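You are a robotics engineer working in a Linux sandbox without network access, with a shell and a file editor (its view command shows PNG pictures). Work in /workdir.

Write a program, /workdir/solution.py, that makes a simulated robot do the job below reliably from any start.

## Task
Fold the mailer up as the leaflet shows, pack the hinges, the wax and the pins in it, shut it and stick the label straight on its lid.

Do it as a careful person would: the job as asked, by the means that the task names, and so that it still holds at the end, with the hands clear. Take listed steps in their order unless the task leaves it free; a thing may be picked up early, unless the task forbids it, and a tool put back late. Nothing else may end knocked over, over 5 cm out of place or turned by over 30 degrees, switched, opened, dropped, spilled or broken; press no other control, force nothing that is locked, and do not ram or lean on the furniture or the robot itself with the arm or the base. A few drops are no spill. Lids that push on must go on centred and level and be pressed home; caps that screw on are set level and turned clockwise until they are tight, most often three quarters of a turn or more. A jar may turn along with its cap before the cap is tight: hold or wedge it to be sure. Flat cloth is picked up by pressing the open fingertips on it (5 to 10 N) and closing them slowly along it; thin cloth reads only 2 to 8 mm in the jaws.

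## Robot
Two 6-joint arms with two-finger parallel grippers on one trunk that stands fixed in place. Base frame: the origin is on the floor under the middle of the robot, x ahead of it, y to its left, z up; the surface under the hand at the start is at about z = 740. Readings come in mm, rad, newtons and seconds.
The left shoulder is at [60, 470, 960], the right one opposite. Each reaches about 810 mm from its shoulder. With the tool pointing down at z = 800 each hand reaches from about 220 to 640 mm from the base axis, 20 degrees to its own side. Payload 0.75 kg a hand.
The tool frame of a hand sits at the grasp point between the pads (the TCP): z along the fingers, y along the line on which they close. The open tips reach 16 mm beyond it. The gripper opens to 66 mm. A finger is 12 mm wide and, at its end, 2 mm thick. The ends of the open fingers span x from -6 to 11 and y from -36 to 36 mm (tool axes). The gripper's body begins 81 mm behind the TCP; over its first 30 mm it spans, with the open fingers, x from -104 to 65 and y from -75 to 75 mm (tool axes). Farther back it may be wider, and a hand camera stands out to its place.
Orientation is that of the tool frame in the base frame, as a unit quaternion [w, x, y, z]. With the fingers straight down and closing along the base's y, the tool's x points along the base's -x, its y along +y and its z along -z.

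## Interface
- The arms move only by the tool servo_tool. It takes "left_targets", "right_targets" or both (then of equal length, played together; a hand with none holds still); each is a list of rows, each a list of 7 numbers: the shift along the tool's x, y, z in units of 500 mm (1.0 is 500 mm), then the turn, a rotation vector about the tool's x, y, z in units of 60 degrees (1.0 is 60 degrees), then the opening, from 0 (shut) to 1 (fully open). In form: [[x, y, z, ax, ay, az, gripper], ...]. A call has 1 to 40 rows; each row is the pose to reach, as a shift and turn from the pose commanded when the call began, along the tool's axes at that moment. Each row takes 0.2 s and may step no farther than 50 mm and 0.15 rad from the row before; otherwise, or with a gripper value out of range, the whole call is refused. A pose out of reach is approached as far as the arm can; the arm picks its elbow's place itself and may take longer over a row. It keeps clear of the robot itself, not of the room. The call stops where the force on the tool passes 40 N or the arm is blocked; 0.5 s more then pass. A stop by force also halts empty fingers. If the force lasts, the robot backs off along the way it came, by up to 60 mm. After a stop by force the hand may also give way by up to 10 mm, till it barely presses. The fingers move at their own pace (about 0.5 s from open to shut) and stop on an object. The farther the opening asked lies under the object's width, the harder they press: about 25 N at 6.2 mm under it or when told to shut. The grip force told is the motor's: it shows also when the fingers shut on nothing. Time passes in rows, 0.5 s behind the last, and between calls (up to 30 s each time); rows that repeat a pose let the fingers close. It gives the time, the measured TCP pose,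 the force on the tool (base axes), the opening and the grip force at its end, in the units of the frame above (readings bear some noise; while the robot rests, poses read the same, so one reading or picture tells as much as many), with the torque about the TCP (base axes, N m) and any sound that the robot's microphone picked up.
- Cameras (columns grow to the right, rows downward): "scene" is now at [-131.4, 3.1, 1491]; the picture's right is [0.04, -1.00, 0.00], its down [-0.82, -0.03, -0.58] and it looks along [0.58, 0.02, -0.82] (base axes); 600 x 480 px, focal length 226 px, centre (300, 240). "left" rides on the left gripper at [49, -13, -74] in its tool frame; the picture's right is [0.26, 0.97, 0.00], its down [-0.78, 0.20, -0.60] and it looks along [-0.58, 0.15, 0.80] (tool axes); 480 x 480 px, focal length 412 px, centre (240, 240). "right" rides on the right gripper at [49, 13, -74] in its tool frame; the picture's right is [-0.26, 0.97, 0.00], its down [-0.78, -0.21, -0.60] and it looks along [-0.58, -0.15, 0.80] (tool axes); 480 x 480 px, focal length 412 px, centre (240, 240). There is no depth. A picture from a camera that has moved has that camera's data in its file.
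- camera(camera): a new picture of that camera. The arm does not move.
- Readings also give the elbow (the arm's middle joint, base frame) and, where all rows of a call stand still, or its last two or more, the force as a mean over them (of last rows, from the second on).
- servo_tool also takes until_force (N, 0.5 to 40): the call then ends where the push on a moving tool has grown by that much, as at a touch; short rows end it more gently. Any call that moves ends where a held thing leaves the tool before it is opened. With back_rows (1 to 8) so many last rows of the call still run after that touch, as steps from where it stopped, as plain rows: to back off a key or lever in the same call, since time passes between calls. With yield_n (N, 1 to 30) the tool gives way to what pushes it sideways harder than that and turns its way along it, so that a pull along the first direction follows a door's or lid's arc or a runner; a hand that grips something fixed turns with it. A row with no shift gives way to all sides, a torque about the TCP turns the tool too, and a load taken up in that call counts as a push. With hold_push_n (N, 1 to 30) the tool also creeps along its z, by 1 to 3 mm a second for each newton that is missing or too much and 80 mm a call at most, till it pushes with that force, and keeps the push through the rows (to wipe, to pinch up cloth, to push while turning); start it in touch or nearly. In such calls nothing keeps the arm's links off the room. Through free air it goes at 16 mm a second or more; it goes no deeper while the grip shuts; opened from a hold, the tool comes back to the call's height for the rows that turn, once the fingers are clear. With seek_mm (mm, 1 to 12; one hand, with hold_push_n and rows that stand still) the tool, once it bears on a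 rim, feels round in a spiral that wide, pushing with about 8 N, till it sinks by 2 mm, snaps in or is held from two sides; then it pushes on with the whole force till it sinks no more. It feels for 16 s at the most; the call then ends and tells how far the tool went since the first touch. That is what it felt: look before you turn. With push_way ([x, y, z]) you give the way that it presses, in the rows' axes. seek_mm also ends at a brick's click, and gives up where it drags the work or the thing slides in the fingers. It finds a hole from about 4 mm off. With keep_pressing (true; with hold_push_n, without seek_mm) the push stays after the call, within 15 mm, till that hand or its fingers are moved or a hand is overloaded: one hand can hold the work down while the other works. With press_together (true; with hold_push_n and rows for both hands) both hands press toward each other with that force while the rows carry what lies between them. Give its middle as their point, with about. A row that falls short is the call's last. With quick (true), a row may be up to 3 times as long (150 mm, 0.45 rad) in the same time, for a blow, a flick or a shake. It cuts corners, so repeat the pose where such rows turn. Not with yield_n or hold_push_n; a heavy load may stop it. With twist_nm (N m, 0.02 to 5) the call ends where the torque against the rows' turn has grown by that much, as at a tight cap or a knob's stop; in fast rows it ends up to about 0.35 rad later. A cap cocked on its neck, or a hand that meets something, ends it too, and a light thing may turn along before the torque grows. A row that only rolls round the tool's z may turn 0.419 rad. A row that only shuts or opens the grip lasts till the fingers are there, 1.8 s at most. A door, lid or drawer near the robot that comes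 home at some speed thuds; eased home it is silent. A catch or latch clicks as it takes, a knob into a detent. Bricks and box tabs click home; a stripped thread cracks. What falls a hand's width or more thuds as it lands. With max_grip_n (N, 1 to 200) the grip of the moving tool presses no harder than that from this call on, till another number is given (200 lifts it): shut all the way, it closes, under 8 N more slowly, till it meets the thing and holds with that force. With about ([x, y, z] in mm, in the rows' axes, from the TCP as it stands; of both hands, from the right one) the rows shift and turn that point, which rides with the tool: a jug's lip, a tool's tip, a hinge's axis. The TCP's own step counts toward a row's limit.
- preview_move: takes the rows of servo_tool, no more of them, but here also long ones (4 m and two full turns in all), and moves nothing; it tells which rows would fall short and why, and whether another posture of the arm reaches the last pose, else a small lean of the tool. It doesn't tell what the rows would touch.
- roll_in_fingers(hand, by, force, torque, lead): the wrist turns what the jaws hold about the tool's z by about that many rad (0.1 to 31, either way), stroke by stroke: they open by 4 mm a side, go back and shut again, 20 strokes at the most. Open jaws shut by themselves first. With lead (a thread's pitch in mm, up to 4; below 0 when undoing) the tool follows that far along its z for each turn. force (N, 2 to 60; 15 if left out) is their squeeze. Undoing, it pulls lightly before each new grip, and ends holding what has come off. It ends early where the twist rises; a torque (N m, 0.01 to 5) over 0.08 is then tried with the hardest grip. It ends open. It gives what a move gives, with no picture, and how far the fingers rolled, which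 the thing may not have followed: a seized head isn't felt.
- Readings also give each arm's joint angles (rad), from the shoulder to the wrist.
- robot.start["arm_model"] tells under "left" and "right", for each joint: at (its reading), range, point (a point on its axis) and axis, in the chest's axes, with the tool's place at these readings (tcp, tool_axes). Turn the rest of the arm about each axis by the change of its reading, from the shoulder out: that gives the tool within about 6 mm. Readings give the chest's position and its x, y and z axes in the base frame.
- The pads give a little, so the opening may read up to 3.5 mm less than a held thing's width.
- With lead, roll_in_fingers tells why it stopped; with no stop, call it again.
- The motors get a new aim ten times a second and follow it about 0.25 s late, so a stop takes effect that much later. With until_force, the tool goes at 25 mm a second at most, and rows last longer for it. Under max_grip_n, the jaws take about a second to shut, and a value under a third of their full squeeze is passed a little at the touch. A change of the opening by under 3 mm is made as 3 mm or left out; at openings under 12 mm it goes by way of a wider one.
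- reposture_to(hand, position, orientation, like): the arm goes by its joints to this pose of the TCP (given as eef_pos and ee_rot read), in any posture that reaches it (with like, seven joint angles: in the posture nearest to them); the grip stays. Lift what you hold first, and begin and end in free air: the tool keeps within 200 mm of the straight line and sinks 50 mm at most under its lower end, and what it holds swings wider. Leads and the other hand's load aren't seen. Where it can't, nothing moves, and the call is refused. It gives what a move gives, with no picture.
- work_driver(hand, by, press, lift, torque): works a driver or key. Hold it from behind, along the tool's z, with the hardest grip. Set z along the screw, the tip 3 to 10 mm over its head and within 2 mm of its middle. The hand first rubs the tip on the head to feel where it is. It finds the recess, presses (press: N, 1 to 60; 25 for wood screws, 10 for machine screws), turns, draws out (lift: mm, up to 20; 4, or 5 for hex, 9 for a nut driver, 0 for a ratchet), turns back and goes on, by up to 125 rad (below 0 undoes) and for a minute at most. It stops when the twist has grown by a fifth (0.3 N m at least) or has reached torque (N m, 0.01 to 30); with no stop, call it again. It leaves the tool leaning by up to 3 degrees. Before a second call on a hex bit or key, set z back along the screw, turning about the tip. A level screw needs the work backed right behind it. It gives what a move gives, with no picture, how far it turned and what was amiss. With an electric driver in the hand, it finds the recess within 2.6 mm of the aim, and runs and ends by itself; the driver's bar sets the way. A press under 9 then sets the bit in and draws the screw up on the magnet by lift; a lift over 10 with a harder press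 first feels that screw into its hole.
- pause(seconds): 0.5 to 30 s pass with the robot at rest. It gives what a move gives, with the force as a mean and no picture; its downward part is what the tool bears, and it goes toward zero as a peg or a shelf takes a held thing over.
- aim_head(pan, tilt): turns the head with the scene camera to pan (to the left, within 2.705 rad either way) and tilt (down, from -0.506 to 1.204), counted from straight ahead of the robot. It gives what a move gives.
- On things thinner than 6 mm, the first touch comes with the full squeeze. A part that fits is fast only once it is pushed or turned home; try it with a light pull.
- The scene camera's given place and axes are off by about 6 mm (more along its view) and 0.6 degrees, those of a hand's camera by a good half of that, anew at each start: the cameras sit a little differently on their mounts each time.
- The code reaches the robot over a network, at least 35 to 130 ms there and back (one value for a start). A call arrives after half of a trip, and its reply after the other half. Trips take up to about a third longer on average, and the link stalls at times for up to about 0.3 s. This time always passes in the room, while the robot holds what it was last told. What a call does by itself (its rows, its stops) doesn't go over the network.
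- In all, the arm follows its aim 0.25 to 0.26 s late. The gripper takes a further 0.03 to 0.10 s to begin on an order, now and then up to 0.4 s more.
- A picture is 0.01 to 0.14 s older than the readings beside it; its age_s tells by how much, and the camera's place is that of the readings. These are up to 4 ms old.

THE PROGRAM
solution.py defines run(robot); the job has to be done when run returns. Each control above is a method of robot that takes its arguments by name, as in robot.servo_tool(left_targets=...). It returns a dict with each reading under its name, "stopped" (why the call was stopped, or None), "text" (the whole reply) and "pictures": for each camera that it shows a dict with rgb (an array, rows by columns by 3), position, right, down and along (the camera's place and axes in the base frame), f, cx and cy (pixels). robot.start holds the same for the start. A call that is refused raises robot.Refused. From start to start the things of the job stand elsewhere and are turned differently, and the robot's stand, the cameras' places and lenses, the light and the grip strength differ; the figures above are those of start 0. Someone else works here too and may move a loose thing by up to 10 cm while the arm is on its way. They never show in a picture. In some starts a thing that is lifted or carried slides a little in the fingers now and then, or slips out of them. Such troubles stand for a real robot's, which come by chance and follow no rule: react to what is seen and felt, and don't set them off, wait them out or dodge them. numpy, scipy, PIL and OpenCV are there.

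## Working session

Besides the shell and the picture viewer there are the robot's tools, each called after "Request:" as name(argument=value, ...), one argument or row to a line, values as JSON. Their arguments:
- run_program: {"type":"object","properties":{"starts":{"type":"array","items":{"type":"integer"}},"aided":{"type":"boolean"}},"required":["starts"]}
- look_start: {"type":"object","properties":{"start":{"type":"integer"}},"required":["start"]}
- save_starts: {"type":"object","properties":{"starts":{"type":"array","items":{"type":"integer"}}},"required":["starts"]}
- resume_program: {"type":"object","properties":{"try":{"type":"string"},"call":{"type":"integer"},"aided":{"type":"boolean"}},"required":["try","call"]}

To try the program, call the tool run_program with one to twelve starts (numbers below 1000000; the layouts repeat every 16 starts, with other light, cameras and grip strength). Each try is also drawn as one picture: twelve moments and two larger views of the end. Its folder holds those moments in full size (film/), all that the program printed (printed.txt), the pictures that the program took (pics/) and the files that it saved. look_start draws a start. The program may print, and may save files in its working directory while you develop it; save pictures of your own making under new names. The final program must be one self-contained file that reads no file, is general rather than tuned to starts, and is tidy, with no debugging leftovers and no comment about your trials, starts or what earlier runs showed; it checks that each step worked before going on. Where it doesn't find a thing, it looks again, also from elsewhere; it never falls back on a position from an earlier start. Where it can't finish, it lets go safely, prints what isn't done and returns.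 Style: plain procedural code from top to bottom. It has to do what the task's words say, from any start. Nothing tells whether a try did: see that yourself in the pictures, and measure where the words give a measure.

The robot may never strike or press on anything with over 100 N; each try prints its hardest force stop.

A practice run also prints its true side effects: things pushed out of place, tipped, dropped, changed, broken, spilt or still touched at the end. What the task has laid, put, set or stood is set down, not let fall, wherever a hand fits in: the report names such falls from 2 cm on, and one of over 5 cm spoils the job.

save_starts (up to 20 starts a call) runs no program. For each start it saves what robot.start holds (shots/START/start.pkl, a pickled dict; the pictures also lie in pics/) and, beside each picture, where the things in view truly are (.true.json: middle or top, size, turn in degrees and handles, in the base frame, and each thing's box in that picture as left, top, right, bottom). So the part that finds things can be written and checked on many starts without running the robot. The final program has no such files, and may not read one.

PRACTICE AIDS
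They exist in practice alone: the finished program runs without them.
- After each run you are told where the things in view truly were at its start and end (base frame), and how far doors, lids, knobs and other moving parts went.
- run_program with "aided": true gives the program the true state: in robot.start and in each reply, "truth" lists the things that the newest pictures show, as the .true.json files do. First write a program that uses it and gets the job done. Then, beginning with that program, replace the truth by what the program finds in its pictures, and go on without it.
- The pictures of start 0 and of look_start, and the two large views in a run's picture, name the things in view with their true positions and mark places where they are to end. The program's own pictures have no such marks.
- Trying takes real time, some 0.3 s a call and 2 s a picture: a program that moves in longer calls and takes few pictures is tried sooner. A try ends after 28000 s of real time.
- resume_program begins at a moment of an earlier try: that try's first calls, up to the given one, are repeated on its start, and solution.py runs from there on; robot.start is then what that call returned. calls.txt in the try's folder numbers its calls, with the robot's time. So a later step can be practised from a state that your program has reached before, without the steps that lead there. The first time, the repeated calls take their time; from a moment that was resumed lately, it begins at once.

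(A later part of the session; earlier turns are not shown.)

Request:
run_program(
  starts=[111,113,114,115,116,117,118,121,122,123,124,125],
  aided=true,
)

```text
start 111: the program ran to its end; ended at 3784 s after 1521 calls; force stops 0; side effects: none; picture: runs/126_start111/film.png
truly, at the start (base frame, mm): mailer middle [346.0, 159.0, 741.0], turned -76.0 degrees; hinges middle [369.0, 561.0, 753.0], turned 147.0 degrees; mailer inside top [350.0, 159.0, 743.0], turned -76.0 degrees; wax middle [316.0, 451.0, 750.0], turned 42.0 degrees; pins middle [492.0, 412.0, 752.0], turned -170.0 degrees; label middle [362.0, -245.0, 815.0], turned -95.0 degrees; mailer right front ear middle [297.0, 24.0, 741.0], turned to -0.0 degrees (shut 90.0, open 0.0); mailer right outer wall middle [376.0, 36.0, 741.0], turned to -0.0 degrees (shut 90.0, open 0.0); mailer right wall top middle [384.0, 6.0, 741.0], turned to 0.0 degrees (shut 90.0, open 0.0); mailer right inner wall middle [391.0, -23.0, 741.0], turned to 0.0 degrees (shut 90.0, open 0.0); mailer front wall middle [267.0, 139.0, 741.0], turned to 0.0 degrees (shut 90.0, open 0.0); mailer right back ear middle [452.0, 63.0, 741.0], turned to 0.0 degrees (shut 90.0, open 0.0); mailer left inner wall middle [302.0, 340.0, 741.0], turned to 0.0 degrees (shut 90.0, open 0.0); mailer left wall top middle [309.0, 311.0, 741.0], turned to 0.0 degrees (shut 90.0, open 0.0); mailer left outer wall middle [316.0, 281.0, 741.0], turned to -0.0 degrees (shut 90.0, open 0.0); mailer back wall middle [426.0, 178.0, 741.0], turned to -0.0 degrees (shut 90.0, open 0.0)
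truly, at the end (base frame, mm): label middle [449.0, 90.0, 796.0], turned 47.0 degrees; label feeder middle [410.0, -249.0, 777.0], turned -95.0 degrees
truly, parts that move: mailer right front ear turns from 90 (shut) to 0 (open) degrees: -0 at the start, -16.9 to 145 on the way, 89.5 at the end; mailer right outer wall turns from 90 (shut) to 0 (open) degrees: -0 at the start, -0.1 to 90.5 on the way, 89.5 at the end; mailer right wall top turns from 90 (shut) to 0 (open) degrees: 0 at the start, -0.7 to 98.9 on the way, 90.5 at the end; mailer right inner wall turns from 90 (shut) to 0 (open) degrees: 0 at the start, -0.1 to 99.4 on the way, 88.8 at the end; mailer front wall turns from 90 (shut) to 0 (open) degrees: 0 at the start, 0 to 142.3 on the way, 89.2 at the end; mailer right back ear turns from 90 (shut) to 0 (open) degrees: 0 at the start, -39.5 to 154.4 on the way, 89.5 at the end; mailer left inner wall turns from 90 (shut) to 0 (open) degrees: 0 at the start, 0 to 110.6 on the way, 94.6 at the end; mailer left wall top turns from 90 (shut) to 0 (open) degrees: 0 at the start, -6.7 to 93.6 on the way, 84.7 at the end
Done: the mailer is folded, packed, shut and labelled.

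start 113: the program ran to its end; ended at 3070 s after 1318 calls; force stops 0; side effects: none; picture: runs/126_start113/film.png
truly, at the start (base frame, mm): mailer middle [317.0, 170.0, 741.0], turned -66.0 degrees; hinges middle [385.0, 534.0, 753.0], turned 21.0 degrees; mailer inside top [321.0, 172.0, 743.0], turned -66.0 degrees; wax middle [565.0, 501.0, 750.0], turned 4.0 degrees; pins middle [365.0, 408.0, 752.0], turned 164.0 degrees; label middle [471.0, -257.0, 815.0], turned -88.0 degrees; mailer right front ear middle [291.0, 29.0, 741.0], turned to -0.0 degrees (shut 90.0, open 0.0); mailer right outer wall middle [367.0, 54.0, 741.0], turned to -0.0 degrees (shut 90.0, open 0.0); mailer right wall top middle [380.0, 26.0, 741.0], turned to 0.0 degrees (shut 90.0, open 0.0); mailer front wall middle [242.0, 137.0, 741.0], turned to 0.0 degrees (shut 90.0, open 0.0); mailer right inner wall middle [392.0, -2.0, 741.0], turned to 0.0 degrees (shut 90.0, open 0.0); mailer right back ear middle [438.0, 93.0, 741.0], turned to 0.0 degrees (shut 90.0, open 0.0); mailer back wall middle [392.0, 203.0, 741.0], turned to -0.0 degrees (shut 90.0, open 0.0); mailer left inner wall middle [242.0, 341.0, 741.0], turned to 0.0 degrees (shut 90.0, open 0.0); mailer left back ear middle [343.0, 311.0, 741.0], turned to 0.0 degrees (shut 90.0, open 0.0); mailer left wall top middle [254.0, 314.0, 741.0], turned to 0.0 degrees (shut 90.0, open 0.0)
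truly, at the end (base frame, mm): label middle [400.0, 13.0, 796.0], turned 42.0 degrees
truly, parts that move: mailer right front ear turns from 90 (shut) to 0 (open) degrees: -0 at the start, -27.9 to 150.7 on the way, 89.5 at the end; mailer right outer wall turns from 90 (shut) to 0 (open) degrees: -0 at the start, -0.1 to 90.5 on the way, 89.5 at the end; mailer right wall top turns from 90 (shut) to 0 (open) degrees: 0 at the start, -0.1 to 98.4 on the way, 92.1 at the end; mailer front wall turns from 90 (shut) to 0 (open) degrees: 0 at the start, 0 to 146.8 on the way, 89.3 at the end; mailer right inner wall turns from 90 (shut) to 0 (open) degrees: 0 at the start, -0.1 to 100.9 on the way, 87.1 at the end; mailer right back ear turns from 90 (shut) to 0 (open) degrees: 0 at the start, -33.2 to 155.1 on the way, 89.5 at the end; mailer back wall turns from 90 (shut) to 0 (open) degrees: -0 at the start, -0 to 148.1 on the way, 91.2 at the end; mailer left inner wall turns from 90 (shut) to 0 (open) degrees: 0 at the start, 0 to 133.2 on the way, 89 at the end
Done: the mailer is folded, packed, shut and labelled.

start 114: the program ran to its end; ended at 3528 s after 1505 calls; force stops 0; side effects: none; picture: runs/126_start114/film.png
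truly, at the start (base frame, mm): mailer middle [393.0, 126.0, 741.0], turned -75.0 degrees; hinges middle [579.0, 580.0, 753.0], turned -132.0 degrees; mailer inside top [397.0, 127.0, 743.0], turned -75.0 degrees; wax middle [558.0, 397.0, 750.0], turned 50.0 degrees; pins middle [452.0, 448.0, 752.0], turned 141.0 degrees; label middle [493.0, -284.0, 815.0], turned -55.0 degrees; mailer left inner wall middle [344.0, 307.0, 741.0], turned to 0.0 degrees (shut 90.0, open 0.0); mailer left wall top middle [352.0, 277.0, 741.0], turned to 0.0 degrees (shut 90.0, open 0.0); mailer left outer wall middle [360.0, 248.0, 741.0], turned to -0.0 degrees (shut 90.0, open 0.0); mailer right front ear middle [347.0, -9.0, 741.0], turned to -0.0 degrees (shut 90.0, open 0.0); mailer left front ear middle [285.0, 220.0, 741.0], turned to -0.0 degrees (shut 90.0, open 0.0); mailer left back ear middle [440.0, 261.0, 741.0], turned to 0.0 degrees (shut 90.0, open 0.0); mailer front wall middle [315.0, 105.0, 741.0], turned to 0.0 degrees (shut 90.0, open 0.0); mailer right outer wall middle [426.0, 4.0, 741.0], turned to -0.0 degrees (shut 90.0, open 0.0); mailer right wall top middle [434.0, -25.0, 741.0], turned to 0.0 degrees (shut 90.0, open 0.0); mailer right inner wall middle [442.0, -55.0, 741.0], turned to 0.0 degrees (shut 90.0, open 0.0)
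truly, at the end (base frame, mm): label middle [452.0, 15.0, 796.0], turned 40.0 degrees
truly, parts that move: mailer left inner wall turns from 90 (shut) to 0 (open) degrees: 0 at the start, 0 to 108.3 on the way, 92.8 at the end; mailer left wall top turns from 90 (shut) to 0 (open) degrees: 0 at the start, -0.3 to 92.6 on the way, 86.4 at the end; mailer left outer wall turns from 90 (shut) to 0 (open) degrees: -0 at the start, -0.1 to 91.6 on the way, 89.5 at the end; mailer right front ear turns from 90 (shut) to 0 (open) degrees: -0 at the start, -18 to 146.1 on the way, 89.5 at the end; mailer left front ear turns from 90 (shut) to 0 (open) degrees: -0 at the start, -18 to 148.2 on the way, 89.5 at the end; mailer left back ear turns from 90 (shut) to 0 (open) degrees: 0 at the start, -28.9 to 149.3 on the way, 89.5 at the end; mailer front wall turns from 90 (shut) to 0 (open) degrees: 0 at the start, 0 to 142.6 on the way, 89.1 at the end; mailer right outer wall turns from 90 (shut) to 0 (open) degrees: -0 at the start, -0.1 to 90.5 on the way, 89.5 at the end
Done: the mailer is folded, packed, shut and labelled.

start 115: the program ran to its end; ended at 3488 s after 1460 calls; force stops 0; side effects: none; picture: runs/126_start115/film.png
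truly, at the start (base frame, mm): mailer middle [448.0, 137.0, 741.0], turned 110.0 degrees; hinges middle [301.0, 553.0, 753.0], turned 128.0 degrees; mailer inside top [444.0, 136.0, 743.0], turned 110.0 degrees; wax middle [636.0, 245.0, 750.0], turned -154.0 degrees; pins middle [385.0, 406.0, 752.0], turned -34.0 degrees; label middle [379.0, -279.0, 815.0], turned -61.0 degrees; mailer left lid wing middle [332.0, -18.0, 741.0], turned to 0.0 degrees (shut 90.0, open 0.0); mailer lid middle [296.0, 83.0, 741.0], turned to -0.0 degrees (shut 90.0, open 0.0); mailer tuck flap middle [224.0, 57.0, 741.0], turned to -0.0 degrees (shut 90.0, open 0.0); mailer left back ear middle [413.0, -1.0, 741.0], turned to 0.0 degrees (shut 90.0, open 0.0); mailer back wall middle [371.0, 110.0, 741.0], turned to -0.0 degrees (shut 90.0, open 0.0); mailer right lid wing middle [259.0, 183.0, 741.0], turned to 0.0 degrees (shut 90.0, open 0.0); mailer left outer wall middle [491.0, 19.0, 741.0], turned to -0.0 degrees (shut 90.0, open 0.0); mailer left wall top middle [501.0, -10.0, 741.0], turned to 0.0 degrees (shut 90.0, open 0.0); mailer right back ear middle [333.0, 222.0, 741.0], turned to 0.0 degrees (shut 90.0, open 0.0); mailer right inner wall middle [385.0, 313.0, 741.0], turned to 0.0 degrees (shut 90.0, open 0.0)
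truly, at the end (base frame, mm): label middle [393.0, 26.0, 796.0], turned 44.0 degrees; label feeder middle [421.0, -255.0, 777.0], turned -61.0 degrees
truly, parts that move: mailer left lid wing turns from 90 (shut) to 0 (open) degrees: 0 at the start, 0 to 157.1 on the way, 90.7 at the end; mailer lid turns from 90 (shut) to 0 (open) degrees: -0 at the start, -59.9 to 91.5 on the way, 91.3 at the end; mailer tuck flap turns from 90 (shut) to 0 (open) degrees: -0 at the start, -0 to 131.4 on the way, 88.3 at the end; mailer left back ear turns from 90 (shut) to 0 (open) degrees: 0 at the start, -31.6 to 148.4 on the way, 89.5 at the end; mailer back wall turns from 90 (shut) to 0 (open) degrees: -0 at the start, -0 to 147.7 on the way, 91.3 at the end; mailer right lid wing turns from 90 (shut) to 0 (open) degrees: 0 at the start, -2 to 156.5 on the way, 91.6 at the end; mailer left outer wall turns from 90 (shut) to 0 (open) degrees: -0 at the start, -0.1 to 90.5 on the way, 89.5 at the end; mailer left wall top turns from 90 (shut) to 0 (open) degrees: 0 at the start, -0.7 to 88.7 on the way, 84.1 at the end
Done: the mailer is folded, packed, shut and labelled.

start 116: the program ran to its end; ended at 4251 s after 1739 calls; force stops 1, the hardest at 40 N; side effects: none; picture: runs/126_start116/film.png
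truly, at the start (base frame, mm): mailer middle [399.0, -9.0, 741.0], turned -4.0 degrees; hinges middle [354.0, 420.0, 753.0], turned -125.0 degrees; mailer inside top [400.0, -5.0, 743.0], turned -4.0 degrees; wax middle [537.0, 420.0, 750.0], turned 21.0 degrees; pins middle [606.0, 245.0, 752.0], turned -73.0 degrees; label middle [392.0, -232.0, 815.0], turned -113.0 degrees; mailer front wall middle [394.0, -90.0, 741.0], turned to 0.0 degrees (shut 90.0, open 0.0); mailer tuck flap middle [416.0, 228.0, 741.0], turned to -0.0 degrees (shut 90.0, open 0.0); mailer left front ear middle [276.0, -81.0, 741.0], turned to -0.0 degrees (shut 90.0, open 0.0); mailer left outer wall middle [274.0, 0.0, 741.0], turned to -0.0 degrees (shut 90.0, open 0.0); label feeder middle [436.0, -251.0, 777.0], turned -113.0 degrees; mailer left wall top middle [243.0, 2.0, 741.0], turned to 0.0 degrees (shut 90.0, open 0.0); mailer left inner wall middle [213.0, 4.0, 741.0], turned to 0.0 degrees (shut 90.0, open 0.0); mailer right front ear middle [512.0, -97.0, 741.0], turned to -0.0 degrees (shut 90.0, open 0.0); mailer back wall middle [405.0, 73.0, 741.0], turned to -0.0 degrees (shut 90.0, open 0.0); mailer left back ear middle [287.0, 79.0, 741.0], turned to 0.0 degrees (shut 90.0, open 0.0)
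truly, at the end (base frame, mm): label middle [370.0, 113.0, 796.0], turned 47.0 degrees; label feeder middle [436.0, -251.0, 777.0], turned -113.0 degrees
truly, parts that move: mailer front wall turns from 90 (shut) to 0 (open) degrees: 0 at the start, 0 to 145 on the way, 89.2 at the end; mailer tuck flap turns from 90 (shut) to 0 (open) degrees: -0 at the start, -0 to 128.3 on the way, 88.3 at the end; mailer left front ear turns from 90 (shut) to 0 (open) degrees: -0 at the start, -23.8 to 146.9 on the way, 89.5 at the end; mailer left outer wall turns from 90 (shut) to 0 (open) degrees: -0 at the start, -0.1 to 91.2 on the way, 89.6 at the end; mailer left wall top turns from 90 (shut) to 0 (open) degrees: 0 at the start, -1.4 to 82.3 on the way, 80.5 at the end; mailer left inner wall turns from 90 (shut) to 0 (open) degrees: 0 at the start, -0.1 to 110.7 on the way, 98.7 at the end; mailer right front ear turns from 90 (shut) to 0 (open) degrees: -0 at the start, -23.8 to 148.4 on the way, 89.5 at the end; mailer back wall turns from 90 (shut) to 0 (open) degrees: -0 at the start, -0 to 148.4 on the way, 91.3 at the end
Done: the mailer is folded, packed, shut and labelled.

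start 117: the program ran to its end; ended at 3509 s after 1559 calls; force stops 0; side effects: none; picture: runs/126_start117/film.png
truly, at the start (base frame, mm): mailer middle [440.0, 143.0, 741.0], turned -162.0 degrees; hinges middle [358.0, 380.0, 753.0], turned 4.0 degrees; mailer inside top [441.0, 139.0, 743.0], turned -162.0 degrees; wax middle [607.0, 484.0, 750.0], turned -135.0 degrees; pins middle [469.0, 517.0, 752.0], turned -40.0 degrees; label middle [424.0, -258.0, 815.0], turned -106.0 degrees; mailer right back ear middle [352.0, 30.0, 741.0], turned to 0.0 degrees (shut 90.0, open 0.0); mailer right inner wall middle [262.0, 84.0, 741.0], turned to -0.0 degrees (shut 90.0, open 0.0); mailer right wall top middle [291.0, 94.0, 741.0], turned to -0.0 degrees (shut 90.0, open 0.0); mailer right lid wing middle [389.0, -45.0, 741.0], turned to 0.0 degrees (shut 90.0, open 0.0); mailer right outer wall middle [320.0, 103.0, 741.0], turned to -0.0 degrees (shut 90.0, open 0.0); mailer right front ear middle [302.0, 182.0, 741.0], turned to -0.0 degrees (shut 90.0, open 0.0); mailer back wall middle [465.0, 65.0, 741.0], turned to -0.0 degrees (shut 90.0, open 0.0); mailer lid middle [490.0, -11.0, 741.0], turned to -0.0 degrees (shut 90.0, open 0.0); mailer front wall middle [414.0, 220.0, 741.0], turned to 0.0 degrees (shut 90.0, open 0.0); mailer tuck flap middle [514.0, -83.0, 741.0], turned to -0.0 degrees (shut 90.0, open 0.0)
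truly, at the end (base frame, mm): mailer middle [425.0, 13.0, 741.0], turned 42.0 degrees; label middle [424.0, -258.0, 815.0], turned -106.0 degrees; label feeder middle [470.0, -271.0, 777.0], turned -106.0 degrees
truly, parts that move: mailer right back ear turns from 90 (shut) to 0 (open) degrees: 0 at the start, -29.6 to 146.1 on the way, 89.5 at the end; mailer right inner wall turns from 90 (shut) to 0 (open) degrees: -0 at the start, -0.1 to 110 on the way, 91.3 at the end; mailer right wall top turns from 90 (shut) to 0 (open) degrees: -0 at the start, -0 to 98.4 on the way, 88 at the end; mailer right lid wing turns from 90 (shut) to 0 (open) degrees: 0 at the start, -0.7 to 156.6 on the way, 91.2 at the end; mailer right outer wall turns from 90 (shut) to 0 (open) degrees: -0 at the start, -0.1 to 90.5 on the way, 89.5 at the end; mailer right front ear turns from 90 (shut) to 0 (open) degrees: -0 at the start, -14.5 to 146.8 on the way, 89.5 at the end; mailer back wall turns from 90 (shut) to 0 (open) degrees: -0 at the start, -0 to 147.3 on the way, 91.3 at the end; mailer lid turns from 90 (shut) to 0 (open) degrees: -0 at the start, -59.6 to 90.2 on the way, 90.2 at the end
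Not done, from this step on: the mailer cannot be brought to a place for the next step

start 118: the program ran to its end; ended at 4089 s after 1684 calls; force stops 0; side effects: none; picture: runs/126_start118/film.png
truly, at the start (base frame, mm): mailer middle [355.0, 154.0, 741.0], turned -102.0 degrees; hinges middle [371.0, 436.0, 753.0], turned -55.0 degrees; mailer inside top [359.0, 153.0, 743.0], turned -102.0 degrees; wax middle [602.0, 279.0, 750.0], turned -65.0 degrees; pins middle [589.0, 411.0, 752.0], turned -58.0 degrees; label middle [395.0, -213.0, 815.0], turned -122.0 degrees; mailer right wall top middle [323.0, 1.0, 741.0], turned to 0.0 degrees (shut 90.0, open 0.0); mailer right outer wall middle [329.0, 31.0, 741.0], turned to -0.0 degrees (shut 90.0, open 0.0); mailer right front ear middle [252.0, 55.0, 741.0], turned to -0.0 degrees (shut 90.0, open 0.0); mailer right inner wall middle [317.0, -29.0, 741.0], turned to 0.0 degrees (shut 90.0, open 0.0); mailer left inner wall middle [394.0, 337.0, 741.0], turned to 0.0 degrees (shut 90.0, open 0.0); mailer left wall top middle [388.0, 308.0, 741.0], turned to 0.0 degrees (shut 90.0, open 0.0); mailer right back ear middle [409.0, 22.0, 741.0], turned to 0.0 degrees (shut 90.0, open 0.0); mailer left front ear middle [301.0, 287.0, 741.0], turned to -0.0 degrees (shut 90.0, open 0.0); mailer left outer wall middle [381.0, 278.0, 741.0], turned to -0.0 degrees (shut 90.0, open 0.0); mailer front wall middle [276.0, 171.0, 741.0], turned to 0.0 degrees (shut 90.0, open 0.0)
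truly, at the end (base frame, mm): label middle [449.0, 86.0, 796.0], turned -53.0 degrees; mailer left wall top middle [381.0, 179.0, 797.0], turned to 80.7 degrees (shut 90.0, open 0.0); label feeder middle [435.0, -239.0, 777.0], turned -122.0 degrees
truly, parts that move: mailer right wall top turns from 90 (shut) to 0 (open) degrees: 0 at the start, -0.1 to 98.6 on the way, 86.2 at the end; mailer right outer wall turns from 90 (shut) to 0 (open) degrees: -0 at the start, -0.1 to 90.5 on the way, 89.5 at the end; mailer right front ear turns from 90 (shut) to 0 (open) degrees: -0 at the start, -17.3 to 150.6 on the way, 89.5 at the end; mailer right inner wall turns from 90 (shut) to 0 (open) degrees: 0 at the start, 0 to 107.3 on the way, 93.1 at the end; mailer left inner wall turns from 90 (shut) to 0 (open) degrees: 0 at the start, -0.1 to 110.7 on the way, 98.5 at the end; mailer left wall top turns from 90 (shut) to 0 (open) degrees: 0 at the start, -6.8 to 86.9 on the way, 80.7 at the end; mailer right back ear turns from 90 (shut) to 0 (open) degrees: 0 at the start, -31.4 to 145 on the way, 89.5 at the end; mailer left front ear turns from 90 (shut) to 0 (open) degrees: -0 at the start, -17.3 to 151 on the way, 89.5 at the end
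Done: the mailer is folded, packed, shut and labelled.

start 121: the program ran to its end; ended at 3942 s after 1634 calls; force stops 0; side effects: none; picture: runs/126_start121/film.png
truly, at the start (base frame, mm): mailer middle [417.0, 105.0, 741.0], turned 42.0 degrees; hinges middle [267.0, 508.0, 753.0], turned 62.0 degrees; mailer inside top [415.0, 108.0, 743.0], turned 42.0 degrees; wax middle [584.0, 463.0, 750.0], turned -83.0 degrees; pins middle [488.0, 398.0, 752.0], turned 18.0 degrees; label middle [400.0, -210.0, 815.0], turned -74.0 degrees; mailer left outer wall middle [324.0, 20.0, 741.0], turned to -0.0 degrees (shut 90.0, open 0.0); mailer left front ear middle [384.0, -34.0, 741.0], turned to -0.0 degrees (shut 90.0, open 0.0); mailer left wall top middle [302.0, -1.0, 741.0], turned to 0.0 degrees (shut 90.0, open 0.0); mailer left inner wall middle [279.0, -21.0, 741.0], turned to 0.0 degrees (shut 90.0, open 0.0); mailer left back ear middle [276.0, 84.0, 741.0], turned to 0.0 degrees (shut 90.0, open 0.0); mailer front wall middle [472.0, 45.0, 741.0], turned to 0.0 degrees (shut 90.0, open 0.0); mailer back wall middle [362.0, 165.0, 741.0], turned to -0.0 degrees (shut 90.0, open 0.0); label feeder middle [446.0, -196.0, 777.0], turned -74.0 degrees; mailer left lid wing middle [229.0, 153.0, 741.0], turned to 0.0 degrees (shut 90.0, open 0.0); mailer lid middle [309.0, 224.0, 741.0], turned to -0.0 degrees (shut 90.0, open 0.0)
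truly, at the end (base frame, mm): label middle [347.0, 113.0, 796.0], turned 53.0 degrees; cubby divider middle [380.0, -709.0, 778.0], turned 0.0 degrees; cubby divider middle [380.0, -751.0, 778.0], turned 0.0 degrees; divider block middle [380.0, -730.0, 751.0], turned -90.0 degrees; mailer right wall top middle [392.0, 170.0, 797.0], turned to 87.4 degrees (shut 90.0, open 0.0)
truly, parts that move: mailer left outer wall turns from 90 (shut) to 0 (open) degrees: -0 at the start, -0.1 to 92.2 on the way, 89.5 at the end; mailer left front ear turns from 90 (shut) to 0 (open) degrees: -0 at the start, -11.7 to 147.1 on the way, 89.5 at the end; mailer left wall top turns from 90 (shut) to 0 (open) degrees: 0 at the start, -7.4 to 82.7 on the way, 82.5 at the end; mailer left inner wall turns from 90 (shut) to 0 (open) degrees: 0 at the start, 0 to 106 on the way, 96.7 at the end; mailer left back ear turns from 90 (shut) to 0 (open) degrees: 0 at the start, -30.6 to 149.6 on the way, 89.5 at the end; mailer front wall turns from 90 (shut) to 0 (open) degrees: 0 at the start, 0 to 140.4 on the way, 89.3 at the end; mailer back wall turns from 90 (shut) to 0 (open) degrees: -0 at the start, -0 to 147.5 on the way, 91.2 at the end; mailer left lid wing turns from 90 (shut) to 0 (open) degrees: 0 at the start, -0.6 to 156.1 on the way, 91.3 at the end
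Done: the mailer is folded, packed, shut and labelled.

start 122: the program ran to its end; ended at 3417 s after 1407 calls; force stops 0; side effects: none; picture: runs/126_start122/film.png
truly, at the start (base frame, mm): mailer middle [470.0, 170.0, 741.0], turned 58.0 degrees; hinges middle [634.0, 501.0, 753.0], turned -91.0 degrees; mailer inside top [466.0, 172.0, 743.0], turned 58.0 degrees; wax middle [370.0, 531.0, 750.0], turned 25.0 degrees; pins middle [450.0, 401.0, 752.0], turned 86.0 degrees; label middle [419.0, -238.0, 815.0], turned -55.0 degrees; cubby divider middle [480.0, -709.0, 778.0], turned 0.0 degrees; cubby divider middle [480.0, -751.0, 778.0], turned 0.0 degrees; divider block middle [480.0, -730.0, 751.0], turned -90.0 degrees; mailer tuck flap middle [268.0, 295.0, 741.0], turned to -0.0 degrees (shut 90.0, open 0.0); mailer lid middle [333.0, 255.0, 741.0], turned to -0.0 degrees (shut 90.0, open 0.0); mailer right lid wing middle [388.0, 346.0, 741.0], turned to 0.0 degrees (shut 90.0, open 0.0); mailer back wall middle [400.0, 213.0, 741.0], turned to -0.0 degrees (shut 90.0, open 0.0); mailer left lid wing middle [276.0, 164.0, 741.0], turned to 0.0 degrees (shut 90.0, open 0.0); mailer right back ear middle [464.0, 313.0, 741.0], turned to 0.0 degrees (shut 90.0, open 0.0); cubby end board middle [370.0, -900.0, 747.0], turned -90.0 degrees
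truly, at the end (base frame, mm): mailer middle [427.0, 126.0, 741.0], turned 145.0 degrees; hinges middle [634.0, 501.0, 753.0], turned -91.0 degrees; mailer inside top [425.0, 122.0, 743.0], turned 145.0 degrees; wax middle [370.0, 531.0, 750.0], turned 25.0 degrees; pins middle [399.0, 646.0, 752.0], turned -1.0 degrees; label middle [419.0, -238.0, 815.0], turned -55.0 degrees; mailer right wall top middle [349.0, 180.0, 796.0], turned to 90.6 degrees (shut 90.0, open 0.0); mailer right lid wing middle [312.0, 120.0, 851.0], turned to 79.7 degrees (shut 90.0, open 0.0); mailer right outer wall middle [346.0, 182.0, 769.0], turned to 89.5 degrees (shut 90.0, open 0.0); mailer right inner wall middle [352.0, 178.0, 769.0], turned to 88.6 degrees (shut 90.0, open 0.0)
truly, parts that move: mailer tuck flap turns from 90 (shut) to 0 (open) degrees: -0 at the start, -0 to 43.3 on the way, 17.4 at the end; mailer lid turns from 90 (shut) to 0 (open) degrees: -0 at the start, -63.8 to 14 on the way, -36.6 at the end; mailer right lid wing turns from 90 (shut) to 0 (open) degrees: 0 at the start, 0 to 160 on the way, 79.7 at the end; mailer back wall turns from 90 (shut) to 0 (open) degrees: -0 at the start, -0 to 150.7 on the way, 89.8 at the end; mailer left lid wing turns from 90 (shut) to 0 (open) degrees: 0 at the start, -1 to 160.1 on the way, 94.2 at the end; mailer right back ear turns from 90 (shut) to 0 (open) degrees: 0 at the start, -44 to 145.9 on the way, 89.5 at the end; mailer left back ear turns from 90 (shut) to 0 (open) degrees: 0 at the start, -44 to 148.3 on the way, 89.5 at the end; mailer left outer wall turns from 90 (shut) to 0 (open) degrees: -0 at the start, -0.1 to 90.8 on the way, 89.5 at the end
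Not done, from this step on: a wing of the lid does not stay in

start 123: the program ran to its end; ended at 3943 s after 1637 calls; force stops 1, the hardest at 40 N; side effects: none; picture: runs/126_start123/film.png
truly, at the start (base frame, mm): mailer middle [383.0, 215.0, 741.0], turned -45.0 degrees; hinges middle [301.0, 428.0, 753.0], turned 180.0 degrees; mailer inside top [386.0, 218.0, 743.0], turned -45.0 degrees; wax middle [381.0, 538.0, 750.0], turned -65.0 degrees; pins middle [626.0, 502.0, 752.0], turned -120.0 degrees; label middle [287.0, -235.0, 815.0], turned -72.0 degrees; mailer right front ear middle [410.0, 75.0, 741.0], turned to -0.0 degrees (shut 90.0, open 0.0); mailer front wall middle [325.0, 158.0, 741.0], turned to 0.0 degrees (shut 90.0, open 0.0); mailer left lid wing middle [422.0, 405.0, 741.0], turned to 0.0 degrees (shut 90.0, open 0.0); mailer left back ear middle [356.0, 356.0, 741.0], turned to 0.0 degrees (shut 90.0, open 0.0); mailer left inner wall middle [251.0, 348.0, 741.0], turned to 0.0 degrees (shut 90.0, open 0.0); mailer right outer wall middle [472.0, 126.0, 741.0], turned to -0.0 degrees (shut 90.0, open 0.0); mailer left wall top middle [272.0, 326.0, 741.0], turned to 0.0 degrees (shut 90.0, open 0.0); mailer left front ear middle [242.0, 242.0, 741.0], turned to -0.0 degrees (shut 90.0, open 0.0); mailer left outer wall middle [294.0, 304.0, 741.0], turned to -0.0 degrees (shut 90.0, open 0.0); mailer right wall top middle [493.0, 104.0, 741.0], turned to 0.0 degrees (shut 90.0, open 0.0)
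truly, at the end (base frame, mm): label middle [318.0, 53.0, 796.0], turned -37.0 degrees; cubby divider middle [380.0, -709.0, 778.0], turned 0.0 degrees; label feeder middle [334.0, -221.0, 777.0], turned -73.0 degrees; cubby divider middle [380.0, -751.0, 778.0], turned 0.0 degrees; divider block middle [380.0, -730.0, 751.0], turned -90.0 degrees
truly, parts that move: mailer right front ear turns from 90 (shut) to 0 (open) degrees: -0 at the start, -14.4 to 149 on the way, 89.5 at the end; mailer front wall turns from 90 (shut) to 0 (open) degrees: 0 at the start, -0.1 to 141.6 on the way, 89.4 at the end; mailer left lid wing turns from 90 (shut) to 0 (open) degrees: 0 at the start, -19.5 to 160.3 on the way, 94 at the end; mailer left back ear turns from 90 (shut) to 0 (open) degrees: 0 at the start, -40.5 to 146.4 on the way, 89.5 at the end; mailer left inner wall turns from 90 (shut) to 0 (open) degrees: 0 at the start, -0.4 to 119.7 on the way, 85.8 at the end; mailer right outer wall turns from 90 (shut) to 0 (open) degrees: -0 at the start, -0.1 to 90.5 on the way, 89.5 at the end; mailer left wall top turns from 90 (shut) to 0 (open) degrees: 0 at the start, -7.1 to 95.5 on the way, 93.5 at the end; mailer left front ear turns from 90 (shut) to 0 (open) degrees: -0 at the start, -14.4 to 147.6 on the way, 89.5 at the end
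Done: the mailer is folded, packed, shut and labelled.

start 124: the program ran to its end; ended at 3824 s after 1571 calls; force stops 0; side effects: none; picture: runs/126_start124/film.png
truly, at the start (base frame, mm): mailer middle [303.0, 180.0, 741.0], turned -70.0 degrees; hinges middle [406.0, 556.0, 753.0], turned -86.0 degrees; mailer inside top [307.0, 181.0, 743.0], turned -70.0 degrees; wax middle [459.0, 424.0, 750.0], turned -47.0 degrees; pins middle [563.0, 310.0, 752.0], turned -68.0 degrees; label middle [464.0, -220.0, 815.0], turned -118.0 degrees; mailer right front ear middle [268.0, 41.0, 741.0], turned to -0.0 degrees (shut 90.0, open 0.0); mailer right wall top middle [356.0, 32.0, 741.0], turned to 0.0 degrees (shut 90.0, open 0.0); mailer right inner wall middle [366.0, 4.0, 741.0], turned to 0.0 degrees (shut 90.0, open 0.0); mailer right outer wall middle [346.0, 61.0, 741.0], turned to -0.0 degrees (shut 90.0, open 0.0); mailer right back ear middle [418.0, 95.0, 741.0], turned to 0.0 degrees (shut 90.0, open 0.0); mailer front wall middle [227.0, 152.0, 741.0], turned to 0.0 degrees (shut 90.0, open 0.0); mailer back wall middle [380.0, 207.0, 741.0], turned to -0.0 degrees (shut 90.0, open 0.0); mailer left lid wing middle [420.0, 335.0, 741.0], turned to 0.0 degrees (shut 90.0, open 0.0); mailer left back ear middle [338.0, 318.0, 741.0], turned to 0.0 degrees (shut 90.0, open 0.0); mailer left inner wall middle [240.0, 356.0, 741.0], turned to 0.0 degrees (shut 90.0, open 0.0)
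truly, at the end (base frame, mm): label middle [441.0, 160.0, 796.0], turned -35.0 degrees; mailer left wall top middle [345.0, 225.0, 797.0], turned to 80.0 degrees (shut 90.0, open 0.0); mailer left outer wall middle [342.0, 227.0, 769.0], turned to 89.6 degrees (shut 90.0, open 0.0); mailer left inner wall middle [348.0, 223.0, 771.0], turned to 99.1 degrees (shut 90.0, open 0.0); cubby divider middle [380.0, -759.0, 778.0], turned 0.0 degrees
truly, parts that move: mailer right front ear turns from 90 (shut) to 0 (open) degrees: -0 at the start, -19.5 to 148.1 on the way, 89.5 at the end; mailer right wall top turns from 90 (shut) to 0 (open) degrees: 0 at the start, -0.1 to 98.5 on the way, 88.4 at the end; mailer right inner wall turns from 90 (shut) to 0 (open) degrees: 0 at the start, 0 to 109 on the way, 90.8 at the end; mailer right outer wall turns from 90 (shut) to 0 (open) degrees: -0 at the start, -0.1 to 90.5 on the way, 89.5 at the end; mailer right back ear turns from 90 (shut) to 0 (open) degrees: 0 at the start, -31.6 to 151.4 on the way, 89.5 at the end; mailer front wall turns from 90 (shut) to 0 (open) degrees: 0 at the start, 0 to 143.3 on the way, 89.4 at the end; mailer back wall turns from 90 (shut) to 0 (open) degrees: -0 at the start, -0 to 147.7 on the way, 91 at the end; mailer left lid wing turns from 90 (shut) to 0 (open) degrees: 0 at the start, -0.1 to 159.5 on the way, 93.6 at the end
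Done: the mailer is folded, packed, shut and labelled.

start 125: the program ran to its end; ended at 3803 s after 1589 calls; force stops 1, the hardest at 40 N; side effects: none; picture: runs/126_start125/film.png
truly, at the start (base frame, mm): mailer middle [341.0, 107.0, 741.0], turned -65.0 degrees; hinges middle [354.0, 450.0, 753.0], turned 46.0 degrees; mailer inside top [345.0, 109.0, 743.0], turned -65.0 degrees; wax middle [355.0, 365.0, 750.0], turned 8.0 degrees; pins middle [569.0, 394.0, 752.0], turned -27.0 degrees; label middle [341.0, -252.0, 815.0], turned -78.0 degrees; mailer front wall middle [267.0, 73.0, 741.0], turned to 0.0 degrees (shut 90.0, open 0.0); mailer right front ear middle [318.0, -34.0, 741.0], turned to -0.0 degrees (shut 90.0, open 0.0); mailer right outer wall middle [394.0, -7.0, 741.0], turned to -0.0 degrees (shut 90.0, open 0.0); mailer right wall top middle [407.0, -35.0, 741.0], turned to 0.0 degrees (shut 90.0, open 0.0); mailer left front ear middle [219.0, 181.0, 741.0], turned to -0.0 degrees (shut 90.0, open 0.0); mailer right inner wall middle [419.0, -63.0, 741.0], turned to 0.0 degrees (shut 90.0, open 0.0); mailer back wall middle [415.0, 141.0, 741.0], turned to -0.0 degrees (shut 90.0, open 0.0); mailer right back ear middle [463.0, 33.0, 741.0], turned to 0.0 degrees (shut 90.0, open 0.0); mailer left outer wall middle [288.0, 222.0, 741.0], turned to -0.0 degrees (shut 90.0, open 0.0); mailer left wall top middle [275.0, 250.0, 741.0], turned to 0.0 degrees (shut 90.0, open 0.0)
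truly, at the end (base frame, mm): label middle [366.0, 32.0, 796.0], turned -30.0 degrees; label feeder middle [390.0, -242.0, 777.0], turned -77.0 degrees; cubby divider middle [380.0, -759.0, 778.0], turned 0.0 degrees
truly, parts that move: mailer front wall turns from 90 (shut) to 0 (open) degrees: 0 at the start, -0.1 to 142.8 on the way, 89.4 at the end; mailer right front ear turns from 90 (shut) to 0 (open) degrees: -0 at the start, -18.2 to 148.8 on the way, 89.5 at the end; mailer right outer wall turns from 90 (shut) to 0 (open) degrees: -0 at the start, -0.1 to 90.5 on the way, 89.5 at the end; mailer right wall top turns from 90 (shut) to 0 (open) degrees: 0 at the start, 0 to 98.3 on the way, 88.3 at the end; mailer left front ear turns from 90 (shut) to 0 (open) degrees: -0 at the start, -18.2 to 147.7 on the way, 89.5 at the end; mailer right inner wall turns from 90 (shut) to 0 (open) degrees: 0 at the start, -0.2 to 105 on the way, 90.9 at the end; mailer back wall turns from 90 (shut) to 0 (open) degrees: -0 at the start, -0 to 152 on the way, 91 at the end; mailer right back ear turns from 90 (shut) to 0 (open) degrees: 0 at the start, -49.1 to 150.2 on the way, 89.5 at the end
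Done: the mailer is folded, packed, shut and labelled.
```

```bash
cd /workdir; ls runs | tail -15; grep END runs/126_*/log.txt | cut -c1-220
```

```text
125_start88
125_start91
125_start95
126_start111
126_start113
126_start114
126_start115
126_start116
126_start117
126_start118
126_start121
126_start122
126_start123
126_start124
126_start125
runs/126_start111/log.txt:1521  END t=4972 (436 75 46) front:89 back:91 lid:91 tuck:88 i-:95 w-:92 i+:89 w+:90 ('label', array([20.2,  0.5, 56. ]), 1, 3)
runs/126_start113/log.txt:1318  END t=4355 (386 -2 42) front:89 back:91 lid:91 tuck:88 i-:89 w-:90 i+:87 w+:93 ('label', array([20.1,  1.5, 56. ]), 0, 3)
runs/126_start114/log.txt:1505  END t=4759 (436 1 40) front:89 back:91 lid:91 tuck:88 i-:93 w-:96 i+:90 w+:93 ('label', array([20.9,  0.9, 56. ]), 0, 3)
runs/126_start115/log.txt:1460  END t=4747 (380 12 45) front:89 back:91 lid:91 tuck:88 i-:95 w-:91 i+:90 w+:92 ('label', array([18.7,  1.1, 56. ]), -1, 3)
runs/126_start116/log.txt:1739  END t=5382 (359 98 47) front:89 back:91 lid:91 tuck:88 i-:99 w-:93 i+:91 w+:90 ('label', array([18.8,  2.6, 56. ]), 0, 3)
runs/126_start117/log.txt:1559  END t=4905 (425 13 42) front:89 back:91 lid:90 tuck:89 i-:86 w-:95 i+:91 w+:91 ('label', array([-182.1, -200.7,   75. ]), -148, 0)
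runs/126_start118/log.txt:1684  END t=5277 (438 102 -54) front:89 back:91 lid:92 tuck:88 i-:98 w-:89 i+:93 w+:92 ('label', array([20.1, -0.6, 56. ]), 1, 3)
runs/126_start121/log.txt:1634  END t=5169 (334 94 53) front:89 back:91 lid:91 tuck:88 i-:97 w-:91 i+:92 w+:94 ('label', array([22.7,  1.5, 56. ]), 0, 3)
runs/126_start122/log.txt:1407  END t=4781 (427 126 145) front:90 back:90 lid:-37 tuck:17 i-:90 w-:94 i+:89 w+:80 ('label', array([-202.2,  302.8,   75. ]), 160, 0)
runs/126_start123/log.txt:1637  END t=5211 (303 67 -37) front:89 back:91 lid:92 tuck:88 i-:86 w-:94 i+:92 w+:93 ('label', array([20.4, -2.2, 56. ]), 0, 3)
runs/126_start124/log.txt:1571  END t=5009 (423 170 -35) front:89 back:91 lid:92 tuck:88 i-:99 w-?94 i+:91 w+:95 ('label', array([20.8,  1.7, 56. ]), 0, 3)
runs/126_start125/log.txt:1589  END t=5028 (348 42 -29) front:89 back:91 lid:92 tuck:88 i-:92 w-?92 i+:91 w+:91 ('label', array([20.3,  0.5, 56. ]), -1, 3)
```

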